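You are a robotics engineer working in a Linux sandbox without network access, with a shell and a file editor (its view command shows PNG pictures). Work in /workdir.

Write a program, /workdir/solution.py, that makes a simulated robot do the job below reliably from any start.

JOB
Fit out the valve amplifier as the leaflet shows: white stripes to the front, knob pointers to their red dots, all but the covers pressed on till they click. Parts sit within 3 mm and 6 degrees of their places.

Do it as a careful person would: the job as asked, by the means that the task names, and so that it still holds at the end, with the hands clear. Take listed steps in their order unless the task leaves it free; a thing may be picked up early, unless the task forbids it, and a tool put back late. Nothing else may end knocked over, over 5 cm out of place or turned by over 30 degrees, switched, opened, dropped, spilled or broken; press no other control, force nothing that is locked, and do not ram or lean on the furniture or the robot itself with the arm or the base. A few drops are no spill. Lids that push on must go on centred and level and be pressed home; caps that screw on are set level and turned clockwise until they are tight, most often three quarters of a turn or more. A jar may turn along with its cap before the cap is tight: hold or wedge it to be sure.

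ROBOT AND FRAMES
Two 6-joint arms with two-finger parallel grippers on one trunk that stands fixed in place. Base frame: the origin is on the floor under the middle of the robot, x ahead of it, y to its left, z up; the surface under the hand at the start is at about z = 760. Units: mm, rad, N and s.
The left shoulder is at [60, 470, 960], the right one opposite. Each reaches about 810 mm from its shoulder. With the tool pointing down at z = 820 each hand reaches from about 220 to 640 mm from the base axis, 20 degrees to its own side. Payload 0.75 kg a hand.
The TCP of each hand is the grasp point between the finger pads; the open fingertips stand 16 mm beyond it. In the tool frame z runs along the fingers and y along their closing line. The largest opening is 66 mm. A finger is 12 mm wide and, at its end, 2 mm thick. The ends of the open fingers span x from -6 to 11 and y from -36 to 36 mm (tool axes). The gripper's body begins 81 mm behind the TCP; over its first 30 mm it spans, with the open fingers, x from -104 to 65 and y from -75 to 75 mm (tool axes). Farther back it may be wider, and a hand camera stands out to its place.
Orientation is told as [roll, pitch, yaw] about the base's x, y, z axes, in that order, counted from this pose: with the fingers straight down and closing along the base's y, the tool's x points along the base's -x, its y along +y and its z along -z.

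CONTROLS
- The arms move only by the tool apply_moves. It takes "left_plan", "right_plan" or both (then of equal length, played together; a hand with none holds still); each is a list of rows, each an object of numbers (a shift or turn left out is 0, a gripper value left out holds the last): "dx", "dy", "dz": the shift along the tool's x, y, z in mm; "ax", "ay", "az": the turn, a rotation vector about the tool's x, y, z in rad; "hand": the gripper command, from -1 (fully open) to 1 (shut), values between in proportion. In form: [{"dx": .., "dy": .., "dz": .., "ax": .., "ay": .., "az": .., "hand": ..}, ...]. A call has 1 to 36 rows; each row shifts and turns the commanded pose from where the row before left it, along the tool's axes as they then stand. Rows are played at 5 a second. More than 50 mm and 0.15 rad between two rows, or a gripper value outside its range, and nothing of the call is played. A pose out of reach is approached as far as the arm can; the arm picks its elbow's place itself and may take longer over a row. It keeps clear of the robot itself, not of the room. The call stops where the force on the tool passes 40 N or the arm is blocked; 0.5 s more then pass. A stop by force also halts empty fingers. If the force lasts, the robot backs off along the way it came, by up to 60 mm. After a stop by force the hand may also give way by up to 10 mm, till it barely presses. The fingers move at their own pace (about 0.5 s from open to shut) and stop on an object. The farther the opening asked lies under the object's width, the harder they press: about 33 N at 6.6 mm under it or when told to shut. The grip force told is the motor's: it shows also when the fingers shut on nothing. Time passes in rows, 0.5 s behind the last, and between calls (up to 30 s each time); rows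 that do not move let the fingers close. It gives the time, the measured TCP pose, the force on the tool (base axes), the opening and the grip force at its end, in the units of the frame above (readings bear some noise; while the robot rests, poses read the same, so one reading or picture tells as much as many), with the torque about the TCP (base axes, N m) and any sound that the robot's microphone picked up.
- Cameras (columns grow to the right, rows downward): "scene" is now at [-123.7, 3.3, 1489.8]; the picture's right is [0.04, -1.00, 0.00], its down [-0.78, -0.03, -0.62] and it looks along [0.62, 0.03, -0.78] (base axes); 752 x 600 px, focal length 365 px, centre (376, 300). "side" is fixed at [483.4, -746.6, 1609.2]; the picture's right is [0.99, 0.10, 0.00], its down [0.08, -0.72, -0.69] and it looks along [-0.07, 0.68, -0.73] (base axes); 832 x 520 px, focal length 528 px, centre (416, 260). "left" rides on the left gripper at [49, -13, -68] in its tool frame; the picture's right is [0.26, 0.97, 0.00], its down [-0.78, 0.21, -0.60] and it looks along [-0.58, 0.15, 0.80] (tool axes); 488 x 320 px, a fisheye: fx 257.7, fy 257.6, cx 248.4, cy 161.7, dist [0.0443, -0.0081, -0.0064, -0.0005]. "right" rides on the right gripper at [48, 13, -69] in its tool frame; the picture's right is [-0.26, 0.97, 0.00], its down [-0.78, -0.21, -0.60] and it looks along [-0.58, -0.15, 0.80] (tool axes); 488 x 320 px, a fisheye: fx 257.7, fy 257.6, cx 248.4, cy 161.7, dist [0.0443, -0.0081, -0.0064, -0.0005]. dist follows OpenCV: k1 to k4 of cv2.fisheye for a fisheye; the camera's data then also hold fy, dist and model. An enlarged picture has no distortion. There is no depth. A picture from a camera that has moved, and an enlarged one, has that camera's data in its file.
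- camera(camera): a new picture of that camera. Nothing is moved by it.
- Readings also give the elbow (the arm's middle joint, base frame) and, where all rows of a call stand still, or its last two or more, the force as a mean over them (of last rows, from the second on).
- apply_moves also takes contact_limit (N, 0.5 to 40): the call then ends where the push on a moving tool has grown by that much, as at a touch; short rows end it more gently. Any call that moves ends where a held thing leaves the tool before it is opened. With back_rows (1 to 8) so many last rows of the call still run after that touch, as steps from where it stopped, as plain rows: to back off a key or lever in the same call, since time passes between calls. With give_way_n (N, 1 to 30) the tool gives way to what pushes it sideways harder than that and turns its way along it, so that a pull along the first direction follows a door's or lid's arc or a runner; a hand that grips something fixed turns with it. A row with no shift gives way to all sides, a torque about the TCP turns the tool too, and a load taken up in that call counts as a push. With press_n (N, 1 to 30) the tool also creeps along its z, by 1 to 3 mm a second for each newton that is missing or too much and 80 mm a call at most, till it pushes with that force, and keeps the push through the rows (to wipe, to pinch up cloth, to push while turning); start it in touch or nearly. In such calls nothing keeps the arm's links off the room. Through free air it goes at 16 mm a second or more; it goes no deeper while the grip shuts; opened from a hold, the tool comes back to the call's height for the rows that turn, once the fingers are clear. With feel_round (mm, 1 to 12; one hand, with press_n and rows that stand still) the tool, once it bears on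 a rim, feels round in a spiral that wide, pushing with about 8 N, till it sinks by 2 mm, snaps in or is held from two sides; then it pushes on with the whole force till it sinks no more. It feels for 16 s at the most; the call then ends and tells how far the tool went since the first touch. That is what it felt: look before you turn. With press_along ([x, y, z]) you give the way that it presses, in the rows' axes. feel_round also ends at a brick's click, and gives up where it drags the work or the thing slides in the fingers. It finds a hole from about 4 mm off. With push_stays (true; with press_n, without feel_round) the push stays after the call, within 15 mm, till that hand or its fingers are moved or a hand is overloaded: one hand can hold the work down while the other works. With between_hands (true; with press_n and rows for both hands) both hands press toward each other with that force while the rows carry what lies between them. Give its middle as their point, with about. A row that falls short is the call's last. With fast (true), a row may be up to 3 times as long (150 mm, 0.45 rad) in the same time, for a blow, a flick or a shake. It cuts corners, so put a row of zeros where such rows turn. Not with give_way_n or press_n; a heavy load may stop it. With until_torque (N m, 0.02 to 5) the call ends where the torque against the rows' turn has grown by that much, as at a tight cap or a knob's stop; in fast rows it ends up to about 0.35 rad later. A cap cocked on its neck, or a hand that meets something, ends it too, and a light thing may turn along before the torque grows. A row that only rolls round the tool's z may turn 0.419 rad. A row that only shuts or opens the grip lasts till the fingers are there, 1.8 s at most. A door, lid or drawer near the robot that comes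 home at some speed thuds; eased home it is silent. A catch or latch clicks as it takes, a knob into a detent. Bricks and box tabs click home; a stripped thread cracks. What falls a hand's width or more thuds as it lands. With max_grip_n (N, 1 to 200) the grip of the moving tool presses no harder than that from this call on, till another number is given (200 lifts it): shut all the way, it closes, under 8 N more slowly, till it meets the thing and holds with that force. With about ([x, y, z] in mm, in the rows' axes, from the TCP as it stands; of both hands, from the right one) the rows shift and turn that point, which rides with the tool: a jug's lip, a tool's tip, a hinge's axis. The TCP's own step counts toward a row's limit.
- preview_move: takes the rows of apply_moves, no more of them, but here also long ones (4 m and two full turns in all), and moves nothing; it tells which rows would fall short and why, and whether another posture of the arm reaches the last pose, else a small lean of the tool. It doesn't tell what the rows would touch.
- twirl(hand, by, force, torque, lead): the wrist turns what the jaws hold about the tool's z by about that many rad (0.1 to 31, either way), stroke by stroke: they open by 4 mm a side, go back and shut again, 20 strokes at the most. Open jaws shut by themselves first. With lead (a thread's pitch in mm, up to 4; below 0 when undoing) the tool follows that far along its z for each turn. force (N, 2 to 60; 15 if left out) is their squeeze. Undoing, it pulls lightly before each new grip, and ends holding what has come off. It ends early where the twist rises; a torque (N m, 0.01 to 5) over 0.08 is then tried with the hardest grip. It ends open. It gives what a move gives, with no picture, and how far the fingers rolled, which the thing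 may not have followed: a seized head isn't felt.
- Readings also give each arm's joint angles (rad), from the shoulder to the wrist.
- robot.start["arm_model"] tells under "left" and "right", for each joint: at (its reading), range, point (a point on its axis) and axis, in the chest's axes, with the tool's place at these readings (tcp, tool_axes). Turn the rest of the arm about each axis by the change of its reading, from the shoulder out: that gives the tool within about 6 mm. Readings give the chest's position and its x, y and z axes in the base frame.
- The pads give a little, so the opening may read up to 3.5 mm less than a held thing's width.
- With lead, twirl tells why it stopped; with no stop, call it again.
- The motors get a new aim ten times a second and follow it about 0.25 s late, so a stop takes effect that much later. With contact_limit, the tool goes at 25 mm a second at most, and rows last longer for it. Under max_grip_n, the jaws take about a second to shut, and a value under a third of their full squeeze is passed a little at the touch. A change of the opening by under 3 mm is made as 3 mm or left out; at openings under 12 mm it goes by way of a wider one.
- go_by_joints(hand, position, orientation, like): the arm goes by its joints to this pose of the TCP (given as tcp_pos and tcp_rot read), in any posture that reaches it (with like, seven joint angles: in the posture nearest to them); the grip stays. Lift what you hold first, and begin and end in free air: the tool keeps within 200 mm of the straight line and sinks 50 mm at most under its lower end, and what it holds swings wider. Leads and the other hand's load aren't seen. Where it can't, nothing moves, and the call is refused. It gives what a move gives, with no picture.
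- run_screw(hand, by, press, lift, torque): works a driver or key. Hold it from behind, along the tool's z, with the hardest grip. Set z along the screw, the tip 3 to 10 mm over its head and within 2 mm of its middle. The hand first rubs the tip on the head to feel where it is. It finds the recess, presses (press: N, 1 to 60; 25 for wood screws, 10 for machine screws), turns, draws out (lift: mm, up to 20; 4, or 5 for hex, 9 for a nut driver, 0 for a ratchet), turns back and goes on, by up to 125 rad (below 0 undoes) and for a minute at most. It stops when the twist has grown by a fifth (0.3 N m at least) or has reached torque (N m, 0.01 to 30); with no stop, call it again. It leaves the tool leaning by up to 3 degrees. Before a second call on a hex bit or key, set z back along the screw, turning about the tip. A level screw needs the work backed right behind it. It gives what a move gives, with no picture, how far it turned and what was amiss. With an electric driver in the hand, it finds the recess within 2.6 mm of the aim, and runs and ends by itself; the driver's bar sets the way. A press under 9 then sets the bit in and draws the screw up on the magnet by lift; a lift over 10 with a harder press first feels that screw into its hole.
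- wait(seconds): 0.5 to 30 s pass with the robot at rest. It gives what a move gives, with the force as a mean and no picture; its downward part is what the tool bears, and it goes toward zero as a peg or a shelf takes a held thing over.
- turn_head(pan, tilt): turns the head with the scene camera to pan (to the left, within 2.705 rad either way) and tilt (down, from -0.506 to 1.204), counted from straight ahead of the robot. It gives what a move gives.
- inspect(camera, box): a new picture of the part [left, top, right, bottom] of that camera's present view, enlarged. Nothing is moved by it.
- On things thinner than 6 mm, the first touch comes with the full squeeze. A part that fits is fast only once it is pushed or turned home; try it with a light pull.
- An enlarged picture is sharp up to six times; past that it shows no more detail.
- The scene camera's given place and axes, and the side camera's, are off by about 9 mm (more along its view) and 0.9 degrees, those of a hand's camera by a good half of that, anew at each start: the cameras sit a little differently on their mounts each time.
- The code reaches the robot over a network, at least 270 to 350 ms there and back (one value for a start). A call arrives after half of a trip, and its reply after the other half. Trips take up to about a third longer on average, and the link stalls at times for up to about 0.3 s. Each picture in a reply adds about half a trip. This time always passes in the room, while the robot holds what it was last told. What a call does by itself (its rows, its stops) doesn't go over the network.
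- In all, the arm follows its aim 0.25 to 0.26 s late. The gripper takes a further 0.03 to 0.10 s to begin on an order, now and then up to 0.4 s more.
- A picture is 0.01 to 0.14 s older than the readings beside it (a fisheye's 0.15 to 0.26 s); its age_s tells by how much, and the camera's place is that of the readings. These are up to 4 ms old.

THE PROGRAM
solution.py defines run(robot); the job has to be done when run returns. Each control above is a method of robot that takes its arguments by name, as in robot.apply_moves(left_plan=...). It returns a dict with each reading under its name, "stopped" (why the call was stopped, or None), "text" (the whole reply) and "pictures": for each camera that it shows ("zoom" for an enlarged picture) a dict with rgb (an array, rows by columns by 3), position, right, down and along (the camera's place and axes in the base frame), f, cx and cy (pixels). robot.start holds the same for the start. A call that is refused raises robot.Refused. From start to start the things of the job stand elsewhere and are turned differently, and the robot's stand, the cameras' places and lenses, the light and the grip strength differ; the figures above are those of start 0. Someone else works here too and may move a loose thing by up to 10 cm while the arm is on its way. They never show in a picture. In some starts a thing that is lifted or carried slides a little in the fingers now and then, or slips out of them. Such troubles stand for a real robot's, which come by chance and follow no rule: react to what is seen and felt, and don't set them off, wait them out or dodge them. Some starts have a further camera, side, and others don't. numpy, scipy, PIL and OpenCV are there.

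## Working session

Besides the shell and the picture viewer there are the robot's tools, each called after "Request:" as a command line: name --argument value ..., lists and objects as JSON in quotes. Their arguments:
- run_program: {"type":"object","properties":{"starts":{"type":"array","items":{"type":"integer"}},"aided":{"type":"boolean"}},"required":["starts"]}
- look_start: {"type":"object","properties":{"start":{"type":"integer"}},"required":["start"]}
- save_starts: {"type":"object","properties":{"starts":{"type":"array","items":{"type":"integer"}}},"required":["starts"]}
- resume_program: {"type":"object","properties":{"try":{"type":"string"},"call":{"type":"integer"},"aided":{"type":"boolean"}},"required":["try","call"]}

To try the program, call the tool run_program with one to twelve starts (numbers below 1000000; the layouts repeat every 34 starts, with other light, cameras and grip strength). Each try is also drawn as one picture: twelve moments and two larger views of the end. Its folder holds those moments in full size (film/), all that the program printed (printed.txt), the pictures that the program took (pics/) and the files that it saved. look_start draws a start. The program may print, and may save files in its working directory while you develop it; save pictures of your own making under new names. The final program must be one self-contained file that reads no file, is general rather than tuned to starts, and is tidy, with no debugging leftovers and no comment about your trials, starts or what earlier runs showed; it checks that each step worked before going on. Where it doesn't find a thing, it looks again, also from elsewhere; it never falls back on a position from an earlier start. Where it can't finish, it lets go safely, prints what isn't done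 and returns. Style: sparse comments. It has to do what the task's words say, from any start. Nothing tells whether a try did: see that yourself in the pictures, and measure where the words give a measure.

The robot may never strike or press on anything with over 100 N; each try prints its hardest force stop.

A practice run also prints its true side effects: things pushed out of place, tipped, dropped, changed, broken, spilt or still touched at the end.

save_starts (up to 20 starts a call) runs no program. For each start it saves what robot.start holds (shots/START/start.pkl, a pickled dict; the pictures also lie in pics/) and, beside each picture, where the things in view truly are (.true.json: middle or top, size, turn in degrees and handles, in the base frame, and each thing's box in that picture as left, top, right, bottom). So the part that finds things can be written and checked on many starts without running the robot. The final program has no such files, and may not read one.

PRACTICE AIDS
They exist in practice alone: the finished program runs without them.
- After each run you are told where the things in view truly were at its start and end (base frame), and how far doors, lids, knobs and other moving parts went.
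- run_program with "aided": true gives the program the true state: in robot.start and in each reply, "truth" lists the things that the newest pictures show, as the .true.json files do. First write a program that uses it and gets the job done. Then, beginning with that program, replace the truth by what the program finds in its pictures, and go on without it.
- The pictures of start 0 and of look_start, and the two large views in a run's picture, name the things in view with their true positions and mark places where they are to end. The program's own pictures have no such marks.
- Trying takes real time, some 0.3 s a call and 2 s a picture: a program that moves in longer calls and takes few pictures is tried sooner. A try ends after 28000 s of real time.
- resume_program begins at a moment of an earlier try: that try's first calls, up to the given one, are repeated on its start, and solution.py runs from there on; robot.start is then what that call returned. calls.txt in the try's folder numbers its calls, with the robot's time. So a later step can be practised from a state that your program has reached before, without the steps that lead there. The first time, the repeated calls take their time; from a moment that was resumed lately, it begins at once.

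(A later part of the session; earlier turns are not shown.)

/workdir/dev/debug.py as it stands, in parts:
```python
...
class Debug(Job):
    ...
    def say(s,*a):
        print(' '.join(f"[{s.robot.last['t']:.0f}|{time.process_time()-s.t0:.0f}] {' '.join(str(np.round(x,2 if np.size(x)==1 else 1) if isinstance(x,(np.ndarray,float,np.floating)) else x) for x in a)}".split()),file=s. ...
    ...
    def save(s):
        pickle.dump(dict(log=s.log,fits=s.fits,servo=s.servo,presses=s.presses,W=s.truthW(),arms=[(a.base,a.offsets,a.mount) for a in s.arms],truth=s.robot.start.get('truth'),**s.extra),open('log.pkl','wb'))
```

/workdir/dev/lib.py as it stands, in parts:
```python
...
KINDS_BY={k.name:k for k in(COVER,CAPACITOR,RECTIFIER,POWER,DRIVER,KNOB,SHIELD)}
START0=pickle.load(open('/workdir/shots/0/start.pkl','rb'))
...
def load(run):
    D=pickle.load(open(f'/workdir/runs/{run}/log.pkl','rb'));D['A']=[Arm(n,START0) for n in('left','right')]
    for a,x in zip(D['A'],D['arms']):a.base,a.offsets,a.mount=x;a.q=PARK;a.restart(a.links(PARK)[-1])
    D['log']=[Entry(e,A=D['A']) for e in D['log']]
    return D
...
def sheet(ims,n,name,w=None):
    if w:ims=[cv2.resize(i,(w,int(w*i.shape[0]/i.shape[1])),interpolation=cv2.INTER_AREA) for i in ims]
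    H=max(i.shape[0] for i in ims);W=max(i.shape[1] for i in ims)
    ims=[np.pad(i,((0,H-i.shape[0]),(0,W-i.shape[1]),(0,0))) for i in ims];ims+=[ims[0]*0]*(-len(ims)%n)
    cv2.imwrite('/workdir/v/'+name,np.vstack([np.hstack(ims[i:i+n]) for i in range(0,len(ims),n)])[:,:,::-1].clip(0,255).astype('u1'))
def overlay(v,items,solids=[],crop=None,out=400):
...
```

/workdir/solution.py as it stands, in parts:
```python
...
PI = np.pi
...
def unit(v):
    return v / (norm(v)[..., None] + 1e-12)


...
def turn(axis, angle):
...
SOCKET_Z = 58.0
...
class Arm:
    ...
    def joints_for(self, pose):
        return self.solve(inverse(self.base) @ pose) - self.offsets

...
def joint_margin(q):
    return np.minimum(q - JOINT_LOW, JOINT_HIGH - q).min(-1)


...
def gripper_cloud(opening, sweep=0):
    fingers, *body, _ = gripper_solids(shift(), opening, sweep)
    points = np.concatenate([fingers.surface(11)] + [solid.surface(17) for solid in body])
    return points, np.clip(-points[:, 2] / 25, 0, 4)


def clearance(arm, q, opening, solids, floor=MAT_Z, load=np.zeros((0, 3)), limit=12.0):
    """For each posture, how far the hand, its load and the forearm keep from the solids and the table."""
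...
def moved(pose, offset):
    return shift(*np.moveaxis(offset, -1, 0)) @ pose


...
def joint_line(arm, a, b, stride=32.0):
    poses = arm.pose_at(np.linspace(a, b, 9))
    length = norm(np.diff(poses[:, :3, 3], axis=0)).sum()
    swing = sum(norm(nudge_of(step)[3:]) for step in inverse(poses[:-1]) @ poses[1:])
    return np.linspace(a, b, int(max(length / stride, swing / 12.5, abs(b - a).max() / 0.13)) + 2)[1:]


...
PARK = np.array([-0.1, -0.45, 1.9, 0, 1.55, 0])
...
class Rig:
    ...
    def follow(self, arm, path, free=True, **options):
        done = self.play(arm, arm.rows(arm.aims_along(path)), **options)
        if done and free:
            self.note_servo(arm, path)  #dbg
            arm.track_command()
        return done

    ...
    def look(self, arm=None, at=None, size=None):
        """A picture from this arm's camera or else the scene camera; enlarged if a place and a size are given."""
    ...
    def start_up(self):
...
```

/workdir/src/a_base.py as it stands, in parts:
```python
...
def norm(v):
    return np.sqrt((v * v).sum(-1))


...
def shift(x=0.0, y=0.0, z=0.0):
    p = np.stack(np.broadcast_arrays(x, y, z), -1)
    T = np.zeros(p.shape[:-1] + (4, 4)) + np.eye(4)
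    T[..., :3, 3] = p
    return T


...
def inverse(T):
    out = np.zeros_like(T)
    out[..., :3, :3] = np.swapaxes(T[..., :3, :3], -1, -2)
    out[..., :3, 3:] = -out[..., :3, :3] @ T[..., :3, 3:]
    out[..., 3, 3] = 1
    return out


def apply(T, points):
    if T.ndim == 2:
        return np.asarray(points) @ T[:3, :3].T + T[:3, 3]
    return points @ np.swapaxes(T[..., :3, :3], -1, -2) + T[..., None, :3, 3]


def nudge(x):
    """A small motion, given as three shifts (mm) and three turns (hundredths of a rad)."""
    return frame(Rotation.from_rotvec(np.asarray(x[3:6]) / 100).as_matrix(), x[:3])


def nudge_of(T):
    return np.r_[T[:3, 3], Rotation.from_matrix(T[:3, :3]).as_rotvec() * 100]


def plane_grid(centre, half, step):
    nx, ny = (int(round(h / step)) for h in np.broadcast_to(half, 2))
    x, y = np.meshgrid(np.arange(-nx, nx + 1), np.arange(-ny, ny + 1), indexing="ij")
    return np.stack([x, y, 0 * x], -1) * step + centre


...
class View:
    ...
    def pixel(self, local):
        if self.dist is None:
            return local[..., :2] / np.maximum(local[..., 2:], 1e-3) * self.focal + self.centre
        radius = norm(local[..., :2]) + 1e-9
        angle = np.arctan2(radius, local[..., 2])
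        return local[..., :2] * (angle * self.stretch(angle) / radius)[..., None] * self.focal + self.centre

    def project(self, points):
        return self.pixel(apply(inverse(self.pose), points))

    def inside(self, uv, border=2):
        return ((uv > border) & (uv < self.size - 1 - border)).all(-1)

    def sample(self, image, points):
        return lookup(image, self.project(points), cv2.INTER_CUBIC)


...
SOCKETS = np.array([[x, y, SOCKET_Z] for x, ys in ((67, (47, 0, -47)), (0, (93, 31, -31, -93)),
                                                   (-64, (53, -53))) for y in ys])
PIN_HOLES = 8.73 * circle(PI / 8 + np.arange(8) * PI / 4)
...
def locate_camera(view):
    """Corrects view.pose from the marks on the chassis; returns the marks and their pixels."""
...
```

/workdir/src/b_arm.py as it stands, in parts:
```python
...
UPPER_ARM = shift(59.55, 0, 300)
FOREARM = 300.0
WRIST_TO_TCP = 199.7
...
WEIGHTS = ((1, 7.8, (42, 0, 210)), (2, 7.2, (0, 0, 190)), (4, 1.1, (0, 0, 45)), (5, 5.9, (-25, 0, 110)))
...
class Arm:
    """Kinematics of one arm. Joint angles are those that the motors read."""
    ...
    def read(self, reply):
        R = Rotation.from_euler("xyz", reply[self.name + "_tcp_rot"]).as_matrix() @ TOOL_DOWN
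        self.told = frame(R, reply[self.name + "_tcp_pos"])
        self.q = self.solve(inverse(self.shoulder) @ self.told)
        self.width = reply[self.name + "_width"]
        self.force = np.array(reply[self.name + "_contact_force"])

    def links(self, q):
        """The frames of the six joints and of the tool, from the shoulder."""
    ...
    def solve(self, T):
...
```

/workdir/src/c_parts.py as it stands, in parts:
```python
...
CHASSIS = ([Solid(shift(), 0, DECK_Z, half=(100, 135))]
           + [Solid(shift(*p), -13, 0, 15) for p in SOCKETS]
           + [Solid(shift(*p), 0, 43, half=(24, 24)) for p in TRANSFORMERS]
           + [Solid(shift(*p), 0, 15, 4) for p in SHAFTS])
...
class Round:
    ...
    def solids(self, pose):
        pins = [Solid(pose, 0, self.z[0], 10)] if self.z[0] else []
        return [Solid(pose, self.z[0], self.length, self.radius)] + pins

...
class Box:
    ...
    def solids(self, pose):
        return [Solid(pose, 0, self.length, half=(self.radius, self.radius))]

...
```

```bash
cd /workdir && for s in 0 6 8 12 13; do echo "== $s"; grep -B7 -E "PLACED.*(valve|knob|shield|capacitor) False" runs/021_start$s/notes.txt | grep -E "press|down|PLACED" | cut -d' ' -f2- | cut -c1-110; done
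```

```text
== 0
down [0.1 0.2 2.2 0.1 0.2 0.1] [ 1.8 -1.2 2.3]
press 7 [-0.1 0.1 -0.5] [-0.1 -0.3 0. ] F [ 2.1 -1. 3.3]
press 14 [ 0.1 0.3 -0.6] [-0.4 -0. 0.2] F [2.3 0.2 4.7]
press 20 [ 0.1 0.3 -0.7] [-0.3 0.2 0.2] F [ 4.9 -3.9 11.3]
press 26 [ 0.1 0.4 -0.8] [-0.2 0.2 0.5] F [ 4.4 -3.4 16.2]
press 32 [-0. 0.7 -1.1] [-0.1 0.1 0.5] F [ 3.1 -0.2 19.8]
PLACED power valve False
== 6
down [ 0.5 -0.3 1.6 -0.1 -0.1 -0.1] [ 1. -0.4 6.8]
press 7 [-0. -0.1 -0.2] [-0.1 -0.1 0. ] F [ 5.5 -5.7 12.3]
press 14 [-0.3 0.5 -0.1] [ 0.1 -0. -0. ] F [-3.8 2.8 9. ]
press 20 [-0.2 0.7 -0.2] [ 0.1 -0.1 0. ] F [ 8.3 -9.1 18.9]
press 26 [-0.2 0.8 -0.2] [ 0. -0.2 -0.2] F [ 1.7 -3.1 17.9]
press 32 [-0.1 0.8 -0.4] [ 0. -0.2 -0.2] F [ 2.8 -4.5 22.8]
PLACED rectifier valve False
down [-1.2 0.6 2.4 0.8 0.8 -0. ] [ 2.6 -1.5 2.5]
press 7 [-0.1 -0. -0.7] [-0. 0. -0.] F [ 4. -6.1 9.3]
press 14 [-0.1 0.2 -0.9] [-0.3 -0.1 -0.1] F [ 3.1 -7.3 14.6]
press 20 [-0. 0.3 -1. ] [-0.3 -0.1 0.2] F [-0.3 3. 13.7]
press 26 [-0. 0.3 -1. ] [-0.1 0. 0.2] F [-1.8 3.2 17. ]
press 32 [ 0.1 0.3 -1.2] [ 0.1 -0. -0.1] F [-0.7 0.1 21.1]
PLACED driver valve False
down [ 0.2 0.3 2.4 0.1 -0.1 0. ] [-0.5 -0.1 5.9]
press 7 [-0. -0.1 -0.2] [ 0. -0. 0.1] F [-0.7 0.4 12.9]
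press 14 [ 0. -0.1 -0.2] [-0.1 -0.2 0.1] F [ 0.9 -2.8 14.4]
press 20 [-0.3 0.4 -0.3] [-0.1 -0.2 0.1] F [-0.6 0.4 15.4]
press 26 [-0.2 0.5 -0.4] [-0.3 -0.1 -0.1] F [ 1. -1.6 20.3]
press 32 [-0.1 0.8 -0.6] [-0.3 -0.1 -0.1] F [-0.4 -0.5 23.3]
PLACED driver valve False
down [-0.1 -0. 2.3 0.3 0. 0.6] [-1. -0.3 3. ]
press 7 [ 0. 0.1 -0.1] [-0. 0. -0.] F [1.3 1.2 5.1]
press 14 [ 0.1 0.2 -0.3] [ 0.3 -0.1 -0. ] F [ 0.5 2.4 13.3]
press 20 [-0.2 -0. -0.3] [ 0.2 -0.1 -0.4] F [ 0.8 1.3 14.9]
press 26 [-0.5 -0.5 -0.3] [-0.1 0.2 -0.4] F [ 0.3 0.6 18.5]
press 32 [-0.7 -0.4 -0.4] [ 0.3 0.4 -0.2] F [ 2.2 2.7 22.6]
PLACED amplifier knob False
== 8
down [-0. 0.3 2.3 0.3 0.2 -0.1] [ 1.9 -1.5 4.4]
press 7 [ 0.1 0.1 -0.2] [ 0. -0. 0.] F [ 0.9 -0.8 12.2]
press 14 [-0.2 0.4 -0.3] [-0.3 -0.3 0. ] F [-1.1 0.5 11.9]
press 20 [-0.3 0.5 -0.2] [-0.2 -0.1 0. ] F [ 1.6 -1.5 15.2]
press 26 [-0.3 0.5 -0.2] [-0.2 -0.1 0. ] F [-0.7 1.7 18.2]
press 32 [-0.3 0.5 -0.2] [ 0. -0. 0.] F [ 3.2 -4.1 23.4]
PLACED driver valve False
== 12
down [-0.4 0.4 1.9 0.1 0.3 -0.2] [-5.8 6.2 1.8]
press 7 [-0.2 -0.1 -0.1] [0. 0. 0.] F [-4.1 4.2 9.1]
press 14 [-0.3 0.2 -0.2] [ 0. -0. 0.] F [ 6.7 -9.1 14.7]
press 20 [-0.4 0.5 -0.2] [-0. -0.1 0. ] F [ 6.3 -8.8 18.7]
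press 26 [-0.4 0.7 -0.1] [-0.1 -0. 0.1] F [-1.4 1. 18. ]
press 32 [-0.2 0.7 -0.2] [ 0.1 -0.1 -0.2] F [-5.5 5.1 22. ]
PLACED power valve False
down [-0.4 0.5 2. 0.3 0.5 -0. ] [ 1. -2.9 8.8]
press 7 [ 0.1 -0.1 -0.1] [-0.1 0. -0.1] F [ 1.9 -4.3 12.8]
press 14 [ 0. 0.1 -0. ] [-0.1 -0.1 -0.1] F [-3.3 5.6 8.8]
press 20 [-0.2 0.3 -0.1] [-0.1 -0.1 -0.1] F [-3.1 5.3 13.7]
press 26 [-0.2 0.5 -0.1] [-0.2 -0. 0.6] F [ 0.2 0.4 20. ]
press 32 [-0.5 0.5 -0.3] [-0.2 0.1 -0.1] F [-3.5 5.2 22.4]
PLACED power valve False
== 13
down [ 0.3 0.2 1.3 -0. 0.3 0.5] [3. 2.6 4.1]
press 7 [ 0.3 0.1 -0.3] [ 0.1 -0.2 0. ] F [3.4 4.4 8.9]
press 14 [ 0.1 -0.3 -0.3] [-0. 0.1 -0. ] F [ 3.1 3. 11.6]
press 20 [-1.1 -0.9 -0.8] [ 0. 0.4 -0.1] F [-0.7 -1.9 14. ]
press 26 [-1.3 -1. -1.2] [-0.2 0.5 0. ] F [ 1.7 0.7 18.5]
press 32 [-2.5 -1.8 -9.1] [-1. 0.8 0.2] F [ 3.8 5.5 20.2]
PLACED valve shield False
```

```bash
cd /workdir && for s in 0 1 5; do echo "== $s"; n=$(grep -n "SETBACK.*would not" runs/021_start$s/notes.txt | cut -d: -f1); m=$(grep -n "PLACED" runs/021_start$s/notes.txt | tail -1 | cut -d: -f1); sed -n "$((m+1)),$((m+19))p" runs/021_start$s/notes.txt | cut -d' ' -f2- | cut -c1-130; done; echo == 12;  tail -8 runs/021_start12/notes.txt | cut -c1-130; echo == 5; grep -A3 "^\[205" runs/021_start5/notes.txt | cut -c1-200
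```

```text
== 0
PLAN driver valve [-15.8 350. 38.3] up True left 0.0 h37/t0
fit 24 [ 1. -0.8 0.5 -0.2 -0.2 -0. ] 0.37 241 mark 6 0.30 0.01 1.69
pick pick [-0.6 -1. -1. -0.3 -0.2 -0.2]
settled 0 [-1.2 0. 1. ]
width 25.8
fit 25 [-0.7 1. 0.1 0.2 -0.5 -0. ] 0.5 148 mark 7 0.25 0.51 0.0
PLAN driver valve [-17.9 350. 69.3] up True left 0.0 h37/t0
fit 26 [-0.1 0.2 -0.1 0. 0.2 -0. ] 0.49 149 mark -31 0.35 0.34 0.01
settled 1 [-0.3 0. 0.6]
probe 0 [-1.4 2. 0.7 1.1 0.6 0.3] [ 2.7 -3.6 5.6]
settled 2 [-0.3 0.4 -0.9]
probe 1 [-0.7 1.8 1.9 0.6 0.1 0.3] [ 0.6 -2.6 16.1]
fit 27 [-0.1 -0. 0.2 -0.1 -0.2 -0. ] 0.55 129 mark 6 0.46 0.2 0.01
settled 0 [-0.7 -0.2 1.2]
probe 2 [-2.2 2.6 -0. 1.1 0.7 0.1] [ 3.2 -4.3 7.1]
settled 0 [-0.4 0.3 0.3]
probe 3 [-0.3 1.1 1.8 0.2 0.1 0. ] [ 0.2 -0.5 12.6]
fit 28 [ 0.1 -0.1 -0.1 -0.2 -0. 0. ] 0.55 139 mark -1 0.53 0.33 0.02
settled 0 [-0.4 -0.5 0.9]
== 1
PLAN power valve [-75. 378.3 52. ] up True left 0.32 h53/t15
fit 19 [-0.2 -0.4 -0.1 -0. -0.4 0. ] 0.38 222 mark -1 0.74 0.0 1.62
pick pick [-0.5 0.1 -0.4 0.2 -0.5 -0.4]
settled 0 [0.2 0.5 0.2]
width 27.6
fit 20 [ 0.8 0.7 -0.3 -1.2 1.4 -0. ] 0.26 195 mark 18 0.17 0.85 0.03
fit 21 [ 3. -2.4 -0.4 -6.8 -0.9 0.1] 0.34 197 mark 29 0.13 0.57 0.03
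fit 22 [-0.8 -2.6 0.4 -0.9 1.8 0.1] 0.44 199 mark 1 0.22 1.69 0.11
PLAN power valve [ -7. -79.7 300.8] lying True left 2.37 h53/t17
fit 23 [ 0.9 1.3 -0. 0.3 -1. -0. ] 0.6 117 mark 0 0.00 0.88 0.02
settled 2 [0.2 0.2 1.3]
probe 0 [ 0.2 1.2 -1.5 0.2 0.7 -0. ] [ 0.9 -4. 10.2]
settled 2 [ 0. -0.3 0.4]
probe 1 [ 0.3 1.2 -1.6 0.1 0.7 -0.5] [ 0.9 -8.4 12.7]
fit 24 [ 1.1 -0.7 0.2 -1.1 -2.3 0. ] 0.6 113 mark 0 0.00 1.14 0.05
settled 1 [ 0.5 -0.1 0.5]
probe 2 [ 0.9 0.7 -1.5 0.2 0.5 0. ] [ 0.7 -4.5 10.7]
settled 2 [-0.1 -1.6 0.6]
probe 3 [-0.2 0.9 -1.4 0.3 0.7 -0.1] [-0.5 -7.8 13.7]
== 5
PLAN valve shield [ -56.1 -372.3 26.8] lying True right 3.02 h55/t45
fit 39 [ 0.5 -0.8 1.9 0.5 -1.7 -0. ] 0.13 257 0.0 1.13
fit 40 [ 0.4 -16.4 -0.6 0.5 -0.3 0.4] 0.51 246 0.01 1.19
moved [-15.3 6.6 -0.2]
PLAN valve shield [ -71.4 -365.7 26.6] lying True right 3.03 h55/t45
fit 41 [-0.4 -0.1 1.9 -0.5 0.2 -0. ] 0.56 265 0.0 1.49
pick pick [ 0.5 0. -0.1 -0. -0.1 -0.3]
settled 0 [-0.2 -0.4 -0.3]
width 35.6
fit 42 [-0.6 0.3 -1.3 -2.3 0.4 -0.1] 0.55 234 1.47 0.15
PLAN valve shield [ -69.7 -367. 57.4] lying True right 2.64 h56/t45
fit 43 [ 0.1 0.2 0.8 0.8 -1. 0. ] 0.52 191 1.05 0.05
settled 2 [-0.7 0.2 -0.5]
probe 0 [ 2.4 -0.4 1.7 -0.2 -1.3 -0.3] [0.8 0.7 7.4]
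settled 1 [ 0. 0.5 -0.4]
probe 1 [ 2.2 -0.6 1.7 -0.6 -1.3 -0.3] [ 0.3 -1. 7.5]
fit 44 [-2.1 0.4 0.1 1.2 3.2 0. ] 0.54 191 1.3 0.06
settled 2 [ 0.3 -0.1 -0.4]
probe 2 [ 1.7 -0.3 1.6 -0.2 -1.1 -0.3] [1.8 0.9 6.6]
== 12
[480|18] PLAN driver valve [-65.1 263.7 22.8] lying False left 11.92 h18/t105 h44/t30
[486|18] fit 24 [-0.5 -0.6 -0.8 -1.2 0.5 -0. ] 0.59 138 mark -170 0.13 0.0 0.9
[491|18] pick tight pick [-0. -0.6 0.6 -0.3 0.3 -0.3]
[491|18] settled 0 [-0.4 0.2 -0.8]
[492|18] width 28.4
[494|18] fit 25 [ 0.1 0.1 -2.9 -0.1 1.4 -0. ] 0.26 105 mark 172 0.12 0.83 0.01
[494|18] fit 26 [ 1.7 0.7 -3.4 -0.3 2.1 0. ] 0.28 104 mark -158 0.16 0.04 0.01
[494|18] SETBACK driver valve the part is not where the hand took it
== 5
[205|9] PLACED transformer cover False
[205|10] PLAN capacitor [ 92.7 362.4 41.3] up True left 17.83 h53/t15 h20/t150 h54/t60
[218|11] fit 6 [-0.6 0.9 1. -0.3 -0.1 0. ] 0.8 243 mark -1 0.89 0.01 1.52
[223|11] pick pick [-0.5 -1.6 8.3 1. -0.2 -0.1]
[223|11] width 42.9
```

```bash
cd /workdir && cat >> dev/lib.py <<'E'
def fitpics(D,i,out=330,size=None,which='by'):
    f=D['fits'][i];k=KINDS_BY[f['kind']];S=CHASSIS+[s for n,p in f['others'] for s in KINDS_BY[n].solids(p)];c=apply(f['pose'],k.length/2*Z)
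    return [overlay(D['log'][n]['v'],[(k,f['by'].get(n,f['pose']) if which=='by' else f[which])] if which else [],S,(c,size or k.length+30),out) for n in f['views']]
E
cat > /tmp/a.py <<'E'
exec(open('/workdir/dev/lib.py').read())
ims=[]
for r,ii in(('021_start0',(25,27,28)),('021_start1',(20,22,24)),('021_start5',(43,44)),('021_start12',(26,))):
    D=load(r)
    for i in ii:ims+=fitpics(D,i)
sheet(ims,6,'a.png')
D=load('021_start5')
for s in D['servo']:
    if s['t']<225 and s['arm']=='left':print(round(s['t']),s['n'],s['werr'].round(1),end=' | ')
E
python3 /tmp/a.py; grep TEXT runs/021_start5/notes.txt | head -3
```

```text
11 19 [ 0.3 -1.4 -2.2] | 14 9 [0.4 1.5 3.4] | 17 7 [-0.4  0.8  0.9] | 20 7 [ 0.1  0.4 -1.3] | 25 20 [-0.6 -0.9  1.3] | 29 10 [-0.6 -0.3 -0.7] | 31 5 [ 0.7  0.3 -0.3] | 36 15 [-1.  -0.4  1. ] | 41 17 [ 1.2 -0.9  2. ] | 79 13 [ 1.  -0.4  0.5] | 86 30 [-1.2  0.7 -0.9] | 91 15 [ 0.8 -0.3 -0.7] | 93 6 [ 1.8 -1.   1.7] | 97 14 [ 0.8 -0.5 -0.8] | 218 27 [ 1.5  2.4 -8.4] | 220 2 [1.7 1.7 1.1] | 223 5 [ 0.1  2.3 -8.1] | [164|9] TEXT stopped in row 10 (right hand): the force on the tool changed by as much as was asked; the commanded pose now lies on the row's line, as far along as the tool got
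[270|12] TEXT heard: snap
[328|13] TEXT heard: snap
```

View /workdir/v/a.png

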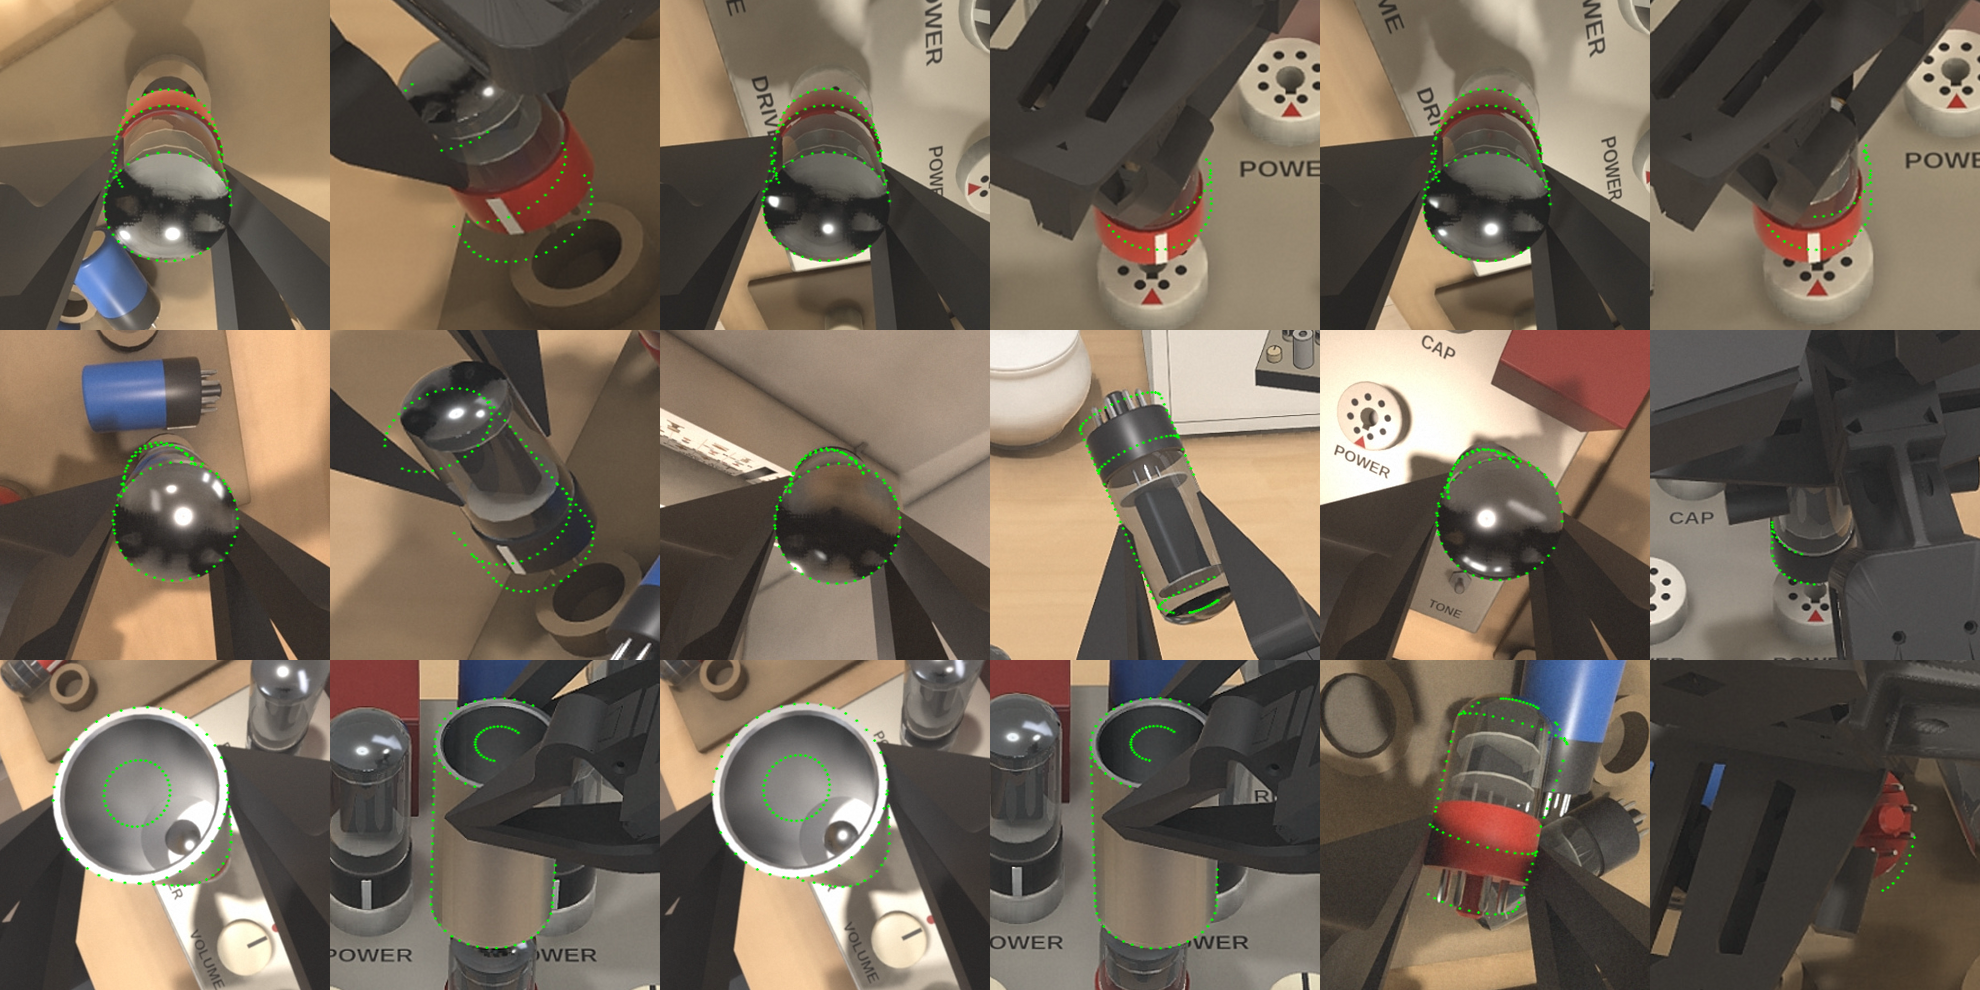

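```bash
cd /workdir && cat >> dev/lib.py <<'E'
def socket_offsets(v,search=6):
    out=[];step=.25;g=plane_grid(0,10.6,step)
    tp=(np.clip((norm(g[:,:,None]-PIN_HOLES).min(2)-1.5)/.8+.5,0,1)*(0.35+0.65*np.clip((norm(g)-4.2)/1.5+0.5,0,1))).astype('f4')
    for i,s in enumerate(SOCKETS):
        if not v.inside(v.project(s+PIN_HOLES)).all():continue
        sc=cv2.matchTemplate(v.sample(v.green,plane_grid(s,10.6+search,step)),tp,cv2.TM_CCOEFF_NORMED);a,b=np.unravel_index(sc.argmax(),sc.shape)
        if sc[a,b]>.75:out.append((i,(np.array([a,b])-(len(sc)-1)/2)*step))
    return out
E
cat > /tmp/a.py <<'E'
exec(open('/workdir/dev/lib.py').read())
for r in('021_start0','021_start1'):
    D=load(r);print(r,[ (a.offsets.round(3)) for a in D['A']])
    for cam in('scene','left'):
        o=[]
        for e in D['log']:
            if e['cam']==cam and e['t']<700:
                s=socket_offsets(e['v'])
                if s:o.append(f"{e['t']:.0f}:{np.median([x[1] for x in s],0).round(1)}")
        print(cam,' '.join(' '.join(o).split()))
E
python3 /tmp/a.py
```

```text
021_start0 [array([ 0.  , -0.01, -0.  ,  0.05,  0.03, -0.02]), array([ 0.  , -0.  ,  0.  , -0.04, -0.03,  0.02])]
scene 6:[0.2 0. ] 77:[0. 0.] 77:[0. 0.] 77:[0. 0.] 151:[0.2 0. ] 167:[0. 0.] 175:[0. 0.] 191:[0. 0.] 233:[0. 0.] 331:[0. 0.] 348:[0. 0.] 395:[0. 0.] 436:[0. 0.] 455:[ 0. -0.1] 499:[0. 0.] 519:[0. 0.] 532:[0. 0.] 546:[0. 0.] 563:[0. 0.] 581:[ 0. -0.1] 595:[0. 0.] 610:[0. 0.] 629:[0. 0.] 645:[0. 0.] 658:[0. 0.] 672:[0. 0.] 691:[0. 0.]
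left 14:[-5. -5.] 18:[-2.5 -2.2] 21:[-1.2 -1.5] 26:[ 1.5 -2.5] 30:[-0.1 -1.5] 32:[-0.2 1.1] 37:[ 0.6 -0.9] 100:[-5.9 -1.4] 331:[0.5 1.1] 348:[-0.2 0. ] 395:[-0.2 -3. ] 433:[-3.2 0.8] 436:[-2.2 -3.5] 519:[ 3.8 -3.8] 546:[ 3.5 -4. ] 563:[ 4. -5.] 581:[ 3.5 -3.8] 595:[ 3.2 -4. ] 629:[ 3.5 -4.2] 645:[ 3.5 -3.2]
021_start1 [array([ 0.  , -0.02, -0.  ,  0.07,  0.01, -0.07]), array([ 0.  ,  0.01, -0.01, -0.04, -0.01, -0.03])]
scene 5:[ 0.2 -0.2] 75:[0. 0.] 75:[ 0. -0.2] 162:[0. 0.] 181:[0. 0.1] 195:[ 0. -0.1] 207:[0.2 0. ] 249:[-0.2 0. ] 297:[ 0. -0.1] 312:[ 0. -0.2] 321:[0. 0.] 386:[-0.2 0. ] 443:[0. 0.] 464:[0. 0.] 482:[0. 0.] 500:[ 0. -0.2] 516:[-0.2 0. ] 532:[0. 0.] 546:[0. 0.] 563:[0. 0.] 578:[-0.2 0. ] 594:[0. 0.] 608:[0. 0.] 623:[0. 0.] 638:[-0.2 0. ] 654:[0. 0.] 667:[0. 0.] 681:[0. 0.] 697:[0. 0.]
left 17:[-1. 0.5] 20:[0.2 0.2] 26:[ 1. -3.5] 29:[0.2 0.2] 32:[-0.1 0.8] 36:[-1.2 0.8] 98:[-4.8 1.6] 181:[-2.2 3. ] 195:[-2.2 3.2] 297:[ 1.8 -0.8] 386:[1. 2.8] 443:[ 1.2 -0.5] 464:[ 2. -1.2] 482:[ 1.8 -1.2] 500:[ 1.5 -1.5] 516:[ 1.8 -0.8] 532:[ 1.8 -1. ] 546:[ 1.8 -1.2] 563:[ 1.8 -1. ] 578:[ 1.2 -1.2] 594:[ 1.8 -1.5] 608:[ 1.5 -1.5] 623:[ 1.8 -1.5] 638:[ 1.8 -0.8] 654:[ 1.8 -1.2] 667:[ 2. -1.2] 681:[ 1.8 -1.2] 697:[ 1.8 -1. ]
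```

```bash
cd /workdir && grep -h " cal " runs/021_*/notes.txt | cut -d' ' -f3- | paste - - ; cat > /tmp/a.py <<'E'
exec(open('/workdir/dev/lib.py').read())
out={}
for r in sorted(glob.glob('/workdir/runs/021_*')):
    r=os.path.basename(r);D=load(r)
    for k,cam in enumerate(('left','right')):
        o=[];S=[]
        for e in D['log']:
            if e['cam']==cam:
                v=e['v'];cal='calibrate_arm' in e['tag']
                if not cal and (s:=socket_offsets(v)):o.append(norm(np.median([x[1] for x in s],0)))
                if v.dist is not None and (m:=locate_camera(v)):
                    S.append(dict(q=e['qs'][k],pose=v.pose,cal=cal,pts=m[0],px=m[1],t=e['t']))
                    lens=v
        out[r,cam]=dict(S=S,lens=(lens.focal,lens.centre,lens.dist),arm=D['arms'][k])
        print(r,cam,len(o),np.median(o).round(1),np.max(o).round(1),sum(s['cal'] for s in S),len(S),D['arms'][k][0][:3,3])
pickle.dump(out,open('/tmp/cal.pkl','wb'))
E
python3 /tmp/a.py
```

```text
8 3.2	8 2.22
8 3.15	8 1.63
7 2.27	8 3.23
8 2.64	8 3.04
7 2.97	7 2.12
8 2.39	7 2.04
7 2.2	8 1.86
7 3.3	7 2.28
021_start0 left 16 5.1 6.4 7 8 [-324.53  389.46  199.72]
021_start0 right 3 1.7 2.0 8 8 [-323.59 -543.67  199.15]
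021_start1 left 33 2.2 5.0 6 7 [-326.22  393.61  199.02]
021_start1 right 5 0.5 1.7 8 9 [-325.84 -541.35  199.81]
021_start12 left 5 1.5 1.7 7 7 [-322.73  393.79  198.78]
021_start12 right 4 3.1 4.2 8 8 [-321.36 -538.6   197.96]
021_start13 left 5 1.0 2.2 8 9 [-435.78  495.59  199.15]
021_start13 right 7 2.0 3.8 8 9 [-414.68 -447.88  201.36]
021_start2 left 6 1.5 2.1 7 7 [-425.45  488.21  199.63]
021_start2 right 5 1.5 3.2 7 8 [-426.12 -441.11  199.55]
021_start5 left 10 1.3 1.7 8 10 [-418.77  549.84  200.07]
021_start5 right 7 1.1 2.6 7 7 [-425.11 -390.43  198.98]
021_start6 left 6 1.7 4.6 8 9 [-324.03  439.23  197.93]
021_start6 right 4 0.6 0.8 8 8 [-320.94 -498.21  199.14]
021_start8 left 4 1.6 2.1 7 7 [-377.75  446.26  199.52]
021_start8 right 3 1.9 2.8 7 7 [-367.79 -497.8   196.99]
```

```bash
cd /workdir && cat > dev/e12.py <<'E'
def run(robot):
    s=Debug(robot)
    try:
        s.start_up();rng=s.rng
        for arm in s.arms:
            Q=[]
            while len(Q)<70:
                t=np.r_[rng.uniform(-50,50),rng.uniform(-80,80),SOCKET_Z]
                T=turn(2,rng.uniform(-PI,PI))@turn(1,PI-rng.uniform(0,1.1))@turn(2,rng.uniform(-PI,PI))
                sight=(T@arm.mount)[:3,:3]@unit(np.array([0,-.25,1]))
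                if sight[2]>-.45:continue
                T=moved(T,t-sight*rng.uniform(70,260));q=arm.joints_for(T)
                if joint_margin(q)>0 and T[2,3]>125 and clearance(arm,q[None],66,CHASSIS,floor=105)[0]>2 and min(apply(T,gripper_cloud(66)[0])[:,0])>arm.base[0,3]+110:Q.append(q)
            while Q:
                q=Q.pop(int(np.argmin([abs(x-arm.q).max() for x in Q])))
                s.follow(arm,joint_line(arm,arm.q,q));s.look(arm);s.log[-1].update(heading=arm.heading,T=s.robot.last[arm.name+'_ft_torque'],F=arm.force)
                if len(Q)%10==0:s.look(arm,apply(arm.pose,60*Z),200)
            s.follow(arm,joint_line(arm,arm.q,PARK))
    except Exception:s.say(traceback.format_exc());raise
    finally:s.save()
E
cat src/*.py dev/debug.py dev/e12.py > solution.py
```

```text
(no output)
```

Request:
run_program --starts '[0,13]' --aided true

```text
start 0: the program ran to its end; ended at 455 s after 337 calls; force stops 0; side effects: none; picture: runs/022_start0/film.png
truly, at the start (base frame, mm): transformer cover middle [468.0, -145.0, 792.0], turned -88.0 degrees; transformer cover middle [473.0, -255.0, 792.0], turned -88.0 degrees; power valve middle [276.0, 414.0, 811.0], turned -82.0 degrees; power valve middle [379.0, 355.0, 811.0], turned -82.0 degrees; power valve middle [389.0, 284.0, 811.0], turned -82.0 degrees; power valve middle [473.0, 368.0, 811.0], turned -82.0 degrees; driver valve middle [295.0, 271.0, 799.0], turned -82.0 degrees; driver valve middle [370.0, 427.0, 799.0], turned -82.0 degrees; rectifier valve middle [483.0, 297.0, 817.0], turned -82.0 degrees; capacitor middle [251.0, 337.0, 783.0], turned -51.0 degrees; capacitor middle [320.0, 346.0, 783.0], turned 100.0 degrees; valve shield middle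 [362.0, -170.0, 786.0], turned -157.0 degrees; valve shield middle [373.0, -318.0, 786.0], turned 60.0 degrees; amplifier knob middle [296.0, -140.0, 776.0], turned -107.0 degrees; amplifier knob middle [286.0, -208.0, 776.0], turned -88.0 degrees; amplifier knob middle [289.0, -278.0, 776.0], turned -88.0 degrees
truly, at the end (base frame, mm): transformer cover middle [468.0, -145.0, 792.0], turned -88.0 degrees; transformer cover middle [473.0, -255.0, 792.0], turned -88.0 degrees; power valve middle [276.0, 414.0, 811.0], turned -82.0 degrees; power valve middle [379.0, 355.0, 811.0], turned -82.0 degrees; power valve middle [389.0, 284.0, 811.0], turned -82.0 degrees; power valve middle [473.0, 368.0, 811.0], turned -82.0 degrees; driver valve middle [295.0, 271.0, 799.0], turned -82.0 degrees; driver valve middle [370.0, 427.0, 799.0], turned -82.0 degrees; rectifier valve middle [483.0, 297.0, 817.0], turned -82.0 degrees; capacitor middle [251.0, 337.0, 783.0], turned -51.0 degrees; capacitor middle [320.0, 346.0, 783.0], turned 100.0 degrees; valve shield middle [362.0, -170.0, 786.0], turned -157.0 degrees; valve shield middle [373.0, -318.0, 786.0], turned 60.0 degrees; amplifier knob middle [296.0, -140.0, 776.0], turned -107.0 degrees; amplifier knob middle [286.0, -208.0, 776.0], turned -88.0 degrees; amplifier knob middle [289.0, -278.0, 776.0], turned -88.0 degrees

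start 13: the program ran to its end; ended at 442 s after 337 calls; force stops 0; side effects: none; picture: runs/022_start13/film.png
truly, at the start (base frame, mm): transformer cover middle [573.0, -237.0, 792.0], turned -91.0 degrees; transformer cover middle [572.0, -347.0, 792.0], turned -91.0 degrees; power valve middle [382.0, 315.0, 811.0], turned -85.0 degrees; power valve middle [483.0, 252.0, 811.0], turned -85.0 degrees; power valve middle [489.0, 180.0, 811.0], turned -85.0 degrees; power valve middle [577.0, 260.0, 811.0], turned -85.0 degrees; driver valve middle [394.0, 172.0, 799.0], turned -85.0 degrees; driver valve middle [476.0, 323.0, 799.0], turned -85.0 degrees; rectifier valve middle [584.0, 188.0, 817.0], turned -85.0 degrees; capacitor middle [391.0, 277.0, 783.0], turned 68.0 degrees; capacitor middle [527.0, 344.0, 783.0], turned 15.0 degrees; valve shield middle [456.0, -301.0, 786.0], turned -29.0 degrees; valve shield middle [482.0, -361.0, 802.0], turned -91.0 degrees; amplifier knob middle [388.0, -220.0, 776.0], turned -91.0 degrees; amplifier knob middle [388.0, -290.0, 776.0], turned -91.0 degrees; amplifier knob middle [387.0, -360.0, 776.0], turned -91.0 degrees
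truly, at the end (base frame, mm): transformer cover middle [573.0, -237.0, 792.0], turned -91.0 degrees; transformer cover middle [572.0, -347.0, 792.0], turned -91.0 degrees; power valve middle [382.0, 315.0, 811.0], turned -85.0 degrees; power valve middle [483.0, 252.0, 811.0], turned -85.0 degrees; power valve middle [489.0, 180.0, 811.0], turned -85.0 degrees; power valve middle [577.0, 260.0, 811.0], turned -85.0 degrees; driver valve middle [394.0, 172.0, 799.0], turned -85.0 degrees; driver valve middle [476.0, 323.0, 799.0], turned -85.0 degrees; rectifier valve middle [584.0, 188.0, 817.0], turned -85.0 degrees; capacitor middle [391.0, 277.0, 783.0], turned 68.0 degrees; capacitor middle [527.0, 344.0, 783.0], turned 15.0 degrees; valve shield middle [456.0, -301.0, 786.0], turned -29.0 degrees; valve shield middle [482.0, -361.0, 802.0], turned -91.0 degrees; amplifier knob middle [388.0, -220.0, 776.0], turned -91.0 degrees; amplifier knob middle [388.0, -290.0, 776.0], turned -91.0 degrees; amplifier knob middle [387.0, -360.0, 776.0], turned -91.0 degrees
```

```bash
cd /workdir && cat > /tmp/a.py <<'E'
exec(open('/workdir/dev/lib.py').read())
out={}
for r in('022_start0','022_start13'):
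    D=load(r)
    for k,cam in enumerate(('left','right')):
        S=[];z=[]
        for e in D['log']:
            if e['cam']==cam:
                v=e['v'];m=locate_camera(v)
                if v.dist is None:
                    if m and S and (S[-1]['q']==e['qs'][k]).all():z.append(np.r_[nudge_of(inverse(S[-1]['pose'])@v.pose),nudge_of(inverse(lens.told)@v.told)[3:]])
                elif m:
                    S.append(dict(q=e['qs'][k],pose=v.pose,cal='calibrate_arm' in e['tag'],pts=m[0],px=m[1],h=e.get('heading',np.zeros(6)),res=np.sqrt(((v.project(m[0])-m[1])**2).mean())));lens=v
        out[r,cam]=dict(S=S,lens=(lens.focal,lens.centre,lens.dist),arm=D['arms'][k])
        print(r,cam,len(S),np.median([s['res'] for s in S]));print(np.array(z)[:3])
pickle.dump(out,open('/workdir/dev/cal.pkl','wb'))
E
python3 /tmp/a.py; grep -c TEXT runs/022*/notes.txt
cat > /tmp/b.py <<'E'
exec(open('/workdir/dev/lib.py').read())
C=pickle.load(open('/workdir/dev/cal.pkl','rb'))
def torque(a,q):
    L=a.links(q+0.001*np.eye(7,6));e=sum(w*L[k][:,2]@[*c,1] for k,w,c in WEIGHTS);return e[6]-e[:6]
def nud(x):return nudge(x)
G={'base':[30,30,2,.6,.6,5],'off':[2,2,8,5,8],'mount':[5,5,6,1,1,1],'sag':[1,1,3,3,5],'back':[1]*6,'gain':[1]*6,'geo':[2,2,2,1,1,1]*5,'len':[2,2,2],'lens':[2,2,3,3,2],'sgn':[1,1,1],'ecc':[1]*12}
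def model(a,P,q,tq,h):
    g=lambda k:P.get(k,np.zeros(len(G[k])))
    qq=q+a.offsets+(np.r_[0,g('off')]+np.r_[0,g('sag')]*tq+g('back')*h+g('gain')*(q-PARK)+np.r_[0,0,0,g('sgn')]*np.tanh(tq/.03)+g('ecc')[:6]*np.sin(q)+g('ecc')[6:]*np.cos(q))/100
    E=[nudge(x) for x in g('geo').reshape(5,6)];s=-a.side;l=g('len')
    return a.base@nudge(g('base'))@turn(2,s*qq[:,0])@E[0]@turn(1,qq[:,1])@UPPER_ARM@shift(l[0],0,l[1])@E[1]@turn(1,qq[:,2])@shift(z=FOREARM+l[2])@E[2]@turn(2,s*qq[:,3])@E[3]@turn(1,qq[:,4])@E[4]@turn(2,s*qq[:,5])@shift(z=WRIST_TO_TCP)@a.mount@nudge(g('mount'))
def fit(key,groups,train=None):
    c=C[key];a=Arm(key[1],START0);a.base,a.offsets,a.mount=c['arm'];v=a.lens;S=c['S']
    q=np.array([s['q'] for s in S]);tq=np.array([torque(a,x) for x in q]);h=np.array([s['h'] for s in S])
    ix=np.concatenate([[i]*len(s['pts'][::3]) for i,s in enumerate(S)]);pts=np.concatenate([s['pts'][::3] for s in S]);px=np.concatenate([s['px'][::3] for s in S])
    sp=np.concatenate([G[k] for k in groups]);cut=np.cumsum([len(G[k]) for k in groups])[:-1];m=np.ones(len(ix),bool) if train is None else np.isin(ix,train)
    def err(x):
        P=dict(zip(groups,np.split(x,cut)));l=P.get('lens',np.zeros(5));v.focal=c['lens'][0]*(1+l[:2]/100);v.centre=c['lens'][1]+l[2:4];v.dist=np.array(c['lens'][2])+[l[4]/100,0,0,0]
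        T=inverse(model(a,P,q,tq,h))[ix];loc=(T[:,:3,:3]@pts[...,None])[...,0]+T[:,:3,3];return (v.pixel(loc)-px),norm(loc)/258,P
    f=least_squares(lambda x:np.r_[err(x)[0][m].ravel(),x/sp],np.zeros(len(sp)),loss='soft_l1');e,k,P=err(f.x)
    mm=np.array([np.sqrt(((norm(e)*k)[ix==i]**2).mean()) for i in range(len(S))]);return mm,P
if __name__=='__main__':
  B=['base','off','mount']
  print('cal only',*[np.percentile(fit(k,B,range(8))[0],[50,90]) for k in C])
  for ex in([],['sag'],['back'],['gain'],['len'],['geo'],['lens'],['sgn'],['ecc']):
    print(ex,*[np.percentile(fit(k,B+ex)[0],[50,90]) for k in C])
E
python3 /tmp/b.py
```

```text
022_start0 left 74 0.06577549658301882
[[ 0.91 -0.59  0.22 -0.14 -0.52 -0.15 -0.05 -0.14 -0.  ]
 [ 0.18 -0.25  0.37  0.01 -0.16 -0.02 -0.   -0.    0.  ]
 [ 0.13  0.15  0.14  0.13 -0.11 -0.02  0.   -0.    0.  ]]
022_start0 right 75 0.0688690280492553
[[-0.19 -0.18  0.02  0.03  0.01  0.07 -0.   -0.    0.  ]
 [-0.45  0.01 -0.05 -0.05 -0.04  0.03 -0.01 -0.01 -0.  ]
 [-0.35  0.27  0.07  0.23  0.04  0.06  0.    0.    0.  ]]
022_start13 left 75 0.06951828774383627
[[ 0.29 -0.2   0.36 -0.06 -0.38 -0.13 -0.02 -0.01 -0.  ]
 [ 0.05 -0.56  0.59  0.23 -0.13  0.05  0.3   0.09 -0.03]
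 [-0.09  0.32  0.62  0.08 -0.14 -0.11  0.   -0.01 -0.01]]
022_start13 right 77 0.06458741278763115
[[-0.29 -0.05  0.19  0.16  0.02  0.08  0.01  0.01  0.  ]
 [-0.25  0.35 -0.21  0.19  0.05 -0.05  0.08  0.    0.03]
 [-0.39  0.11  0.34  0.22  0.05  0.06  0.    0.    0.  ]]
runs/022_start0/notes.txt:0
runs/022_start13/notes.txt:0
cal only [1.38 2.39] [1.03 2.07] [0.56 1.02] [0.72 1.38]
[] [0.62 1.13] [0.59 1.25] [0.47 0.85] [0.48 1.07]
['sag'] [0.62 1.12] [0.58 1.16] [0.51 0.82] [0.48 1.09]
['back'] [0.47 0.9 ] [0.56 1.05] [0.47 0.79] [0.45 0.8 ]
['gain'] [0.62 1.1 ] [0.58 1.22] [0.45 0.75] [0.47 1.09]
['len'] [0.56 1.14] [0.58 1.27] [0.46 0.85] [0.46 1.12]
['geo'] [0.6  1.05] [0.56 1.24] [0.39 0.79] [0.44 1.07]
['lens'] [0.61 1.14] [0.58 1.24] [0.46 0.84] [0.47 1.08]
['sgn'] [0.63 1.08] [0.59 1.21] [0.48 0.82] [0.47 1.06]
['ecc'] [0.62 1.07] [0.54 1.23] [0.42 0.73] [0.44 1.08]
```

```bash
cd /workdir && cat > /tmp/a.py <<'E'
exec(open('/workdir/dev/lib.py').read())
C=pickle.load(open('/workdir/dev/cal.pkl','rb'))
for r in('022_start0','022_start13'):
    D=load(r)
    for k,cam in enumerate(('left','right')):
        a=D['A'][k];E=[e for e in D['log'] if e['cam']==cam and e['v'].dist is not None]
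        M=np.array([inverse(a.shoulder@a.links(e['qs'][k])[-1])@e['v'].told for e in E]);m=M[0]@nudge(np.median([nudge_of(inverse(M[0])@x) for x in M],0))
        dq=np.array([a.solve(inverse(a.shoulder)@e['v'].told@inverse(m))-e['qs'][k] for e in E])*1000
        print(r,cam,dq.std(0),abs(dq).max(0))
        for s in C[r,cam]['S']:
            i=[i for i,e in enumerate(E) if (e['qs'][k]==s['q']).all()][0];s['q2']=s['q']+dq[i]/1000
            s['h']=np.sign(s['q']-(E[i-1]['qs'][k] if i not in(0,8) else PARK))
print({k:v for k,v in E[0]['pic'].items() if k not in('rgb','jpg')})
pickle.dump(C,open('/workdir/dev/cal.pkl','wb'))
E
python3 /tmp/a.py; cat > /tmp/c.py <<'E'
__name__='x';exec(open('/tmp/b.py').read())
for c in C.values():
    for s in c['S']:s['q']=s['q2']
B=['base','off','mount']
for ex in([],['back'],['back','sag'],['back','sag','sgn','len','ecc','gain']):
    R=[fit(k,B+ex) for k in C];print(ex,*[np.percentile(r[0],[50,90]) for r in R])
    if len(ex)==2:
        for r in R:print('  ',r[1]['back'],r[1]['sag'])
E
python3 /tmp/c.py
```

```text
022_start0 left [1.3  1.87 3.21 3.25 2.85 2.72] [ 4.85  4.59  8.75  9.58  8.93 11.74]
022_start0 right [0.89 1.7  3.61 2.79 2.97 2.22] [ 3.16  4.79 15.23  7.73  9.54  8.26]
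022_start13 left [1.06 1.96 3.43 3.98 3.09 2.91] [ 3.12  7.25 12.7  14.74  8.48 10.33]
022_start13 right [0.9  2.02 3.87 3.34 3.13 2.35] [ 2.67  7.92 14.15 11.01  8.99  7.37]
{'position': array([ 352.5, -114.4, 1050. ]), 'right': array([-0.53,  0.85,  0.04]), 'down': array([0.61, 0.35, 0.71]), 'along': array([ 0.59,  0.4 , -0.7 ]), 'f': 257.7, 'cx': 248.4, 'cy': 161.7, 'fy': 257.6, 'dist': array([ 0.04, -0.01, -0.01, -0.  ]), 'model': 'fisheye', 'age_s': 0.188}
[] [0.23 0.35] [0.3  0.54] [0.56 1.07] [0.31 0.62]
['back'] [0.2  0.33] [0.29 0.47] [0.51 0.9 ] [0.29 0.47]
['back', 'sag'] [0.19 0.34] [0.29 0.48] [0.49 0.9 ] [0.28 0.47]
   [ 0.   -0.01 -0.02 -0.01 -0.01 -0.  ] [-0.01  0.06 -0.08 -0.13  0.16]
   [ 0.    0.   -0.02 -0.02 -0.01 -0.04] [ 0.03 -0.05  0.1   0.08 -0.14]
   [-0.01  0.01 -0.06 -0.09 -0.06 -0.06] [-0.01  0.12  0.03 -0.07 -0.44]
   [-0.    0.   -0.03 -0.06 -0.03 -0.02] [ 0.02 -0.    0.18  0.12  0.66]
['back', 'sag', 'sgn', 'len', 'ecc', 'gain'] [0.19 0.32] [0.26 0.43] [0.49 0.77] [0.26 0.43]
```

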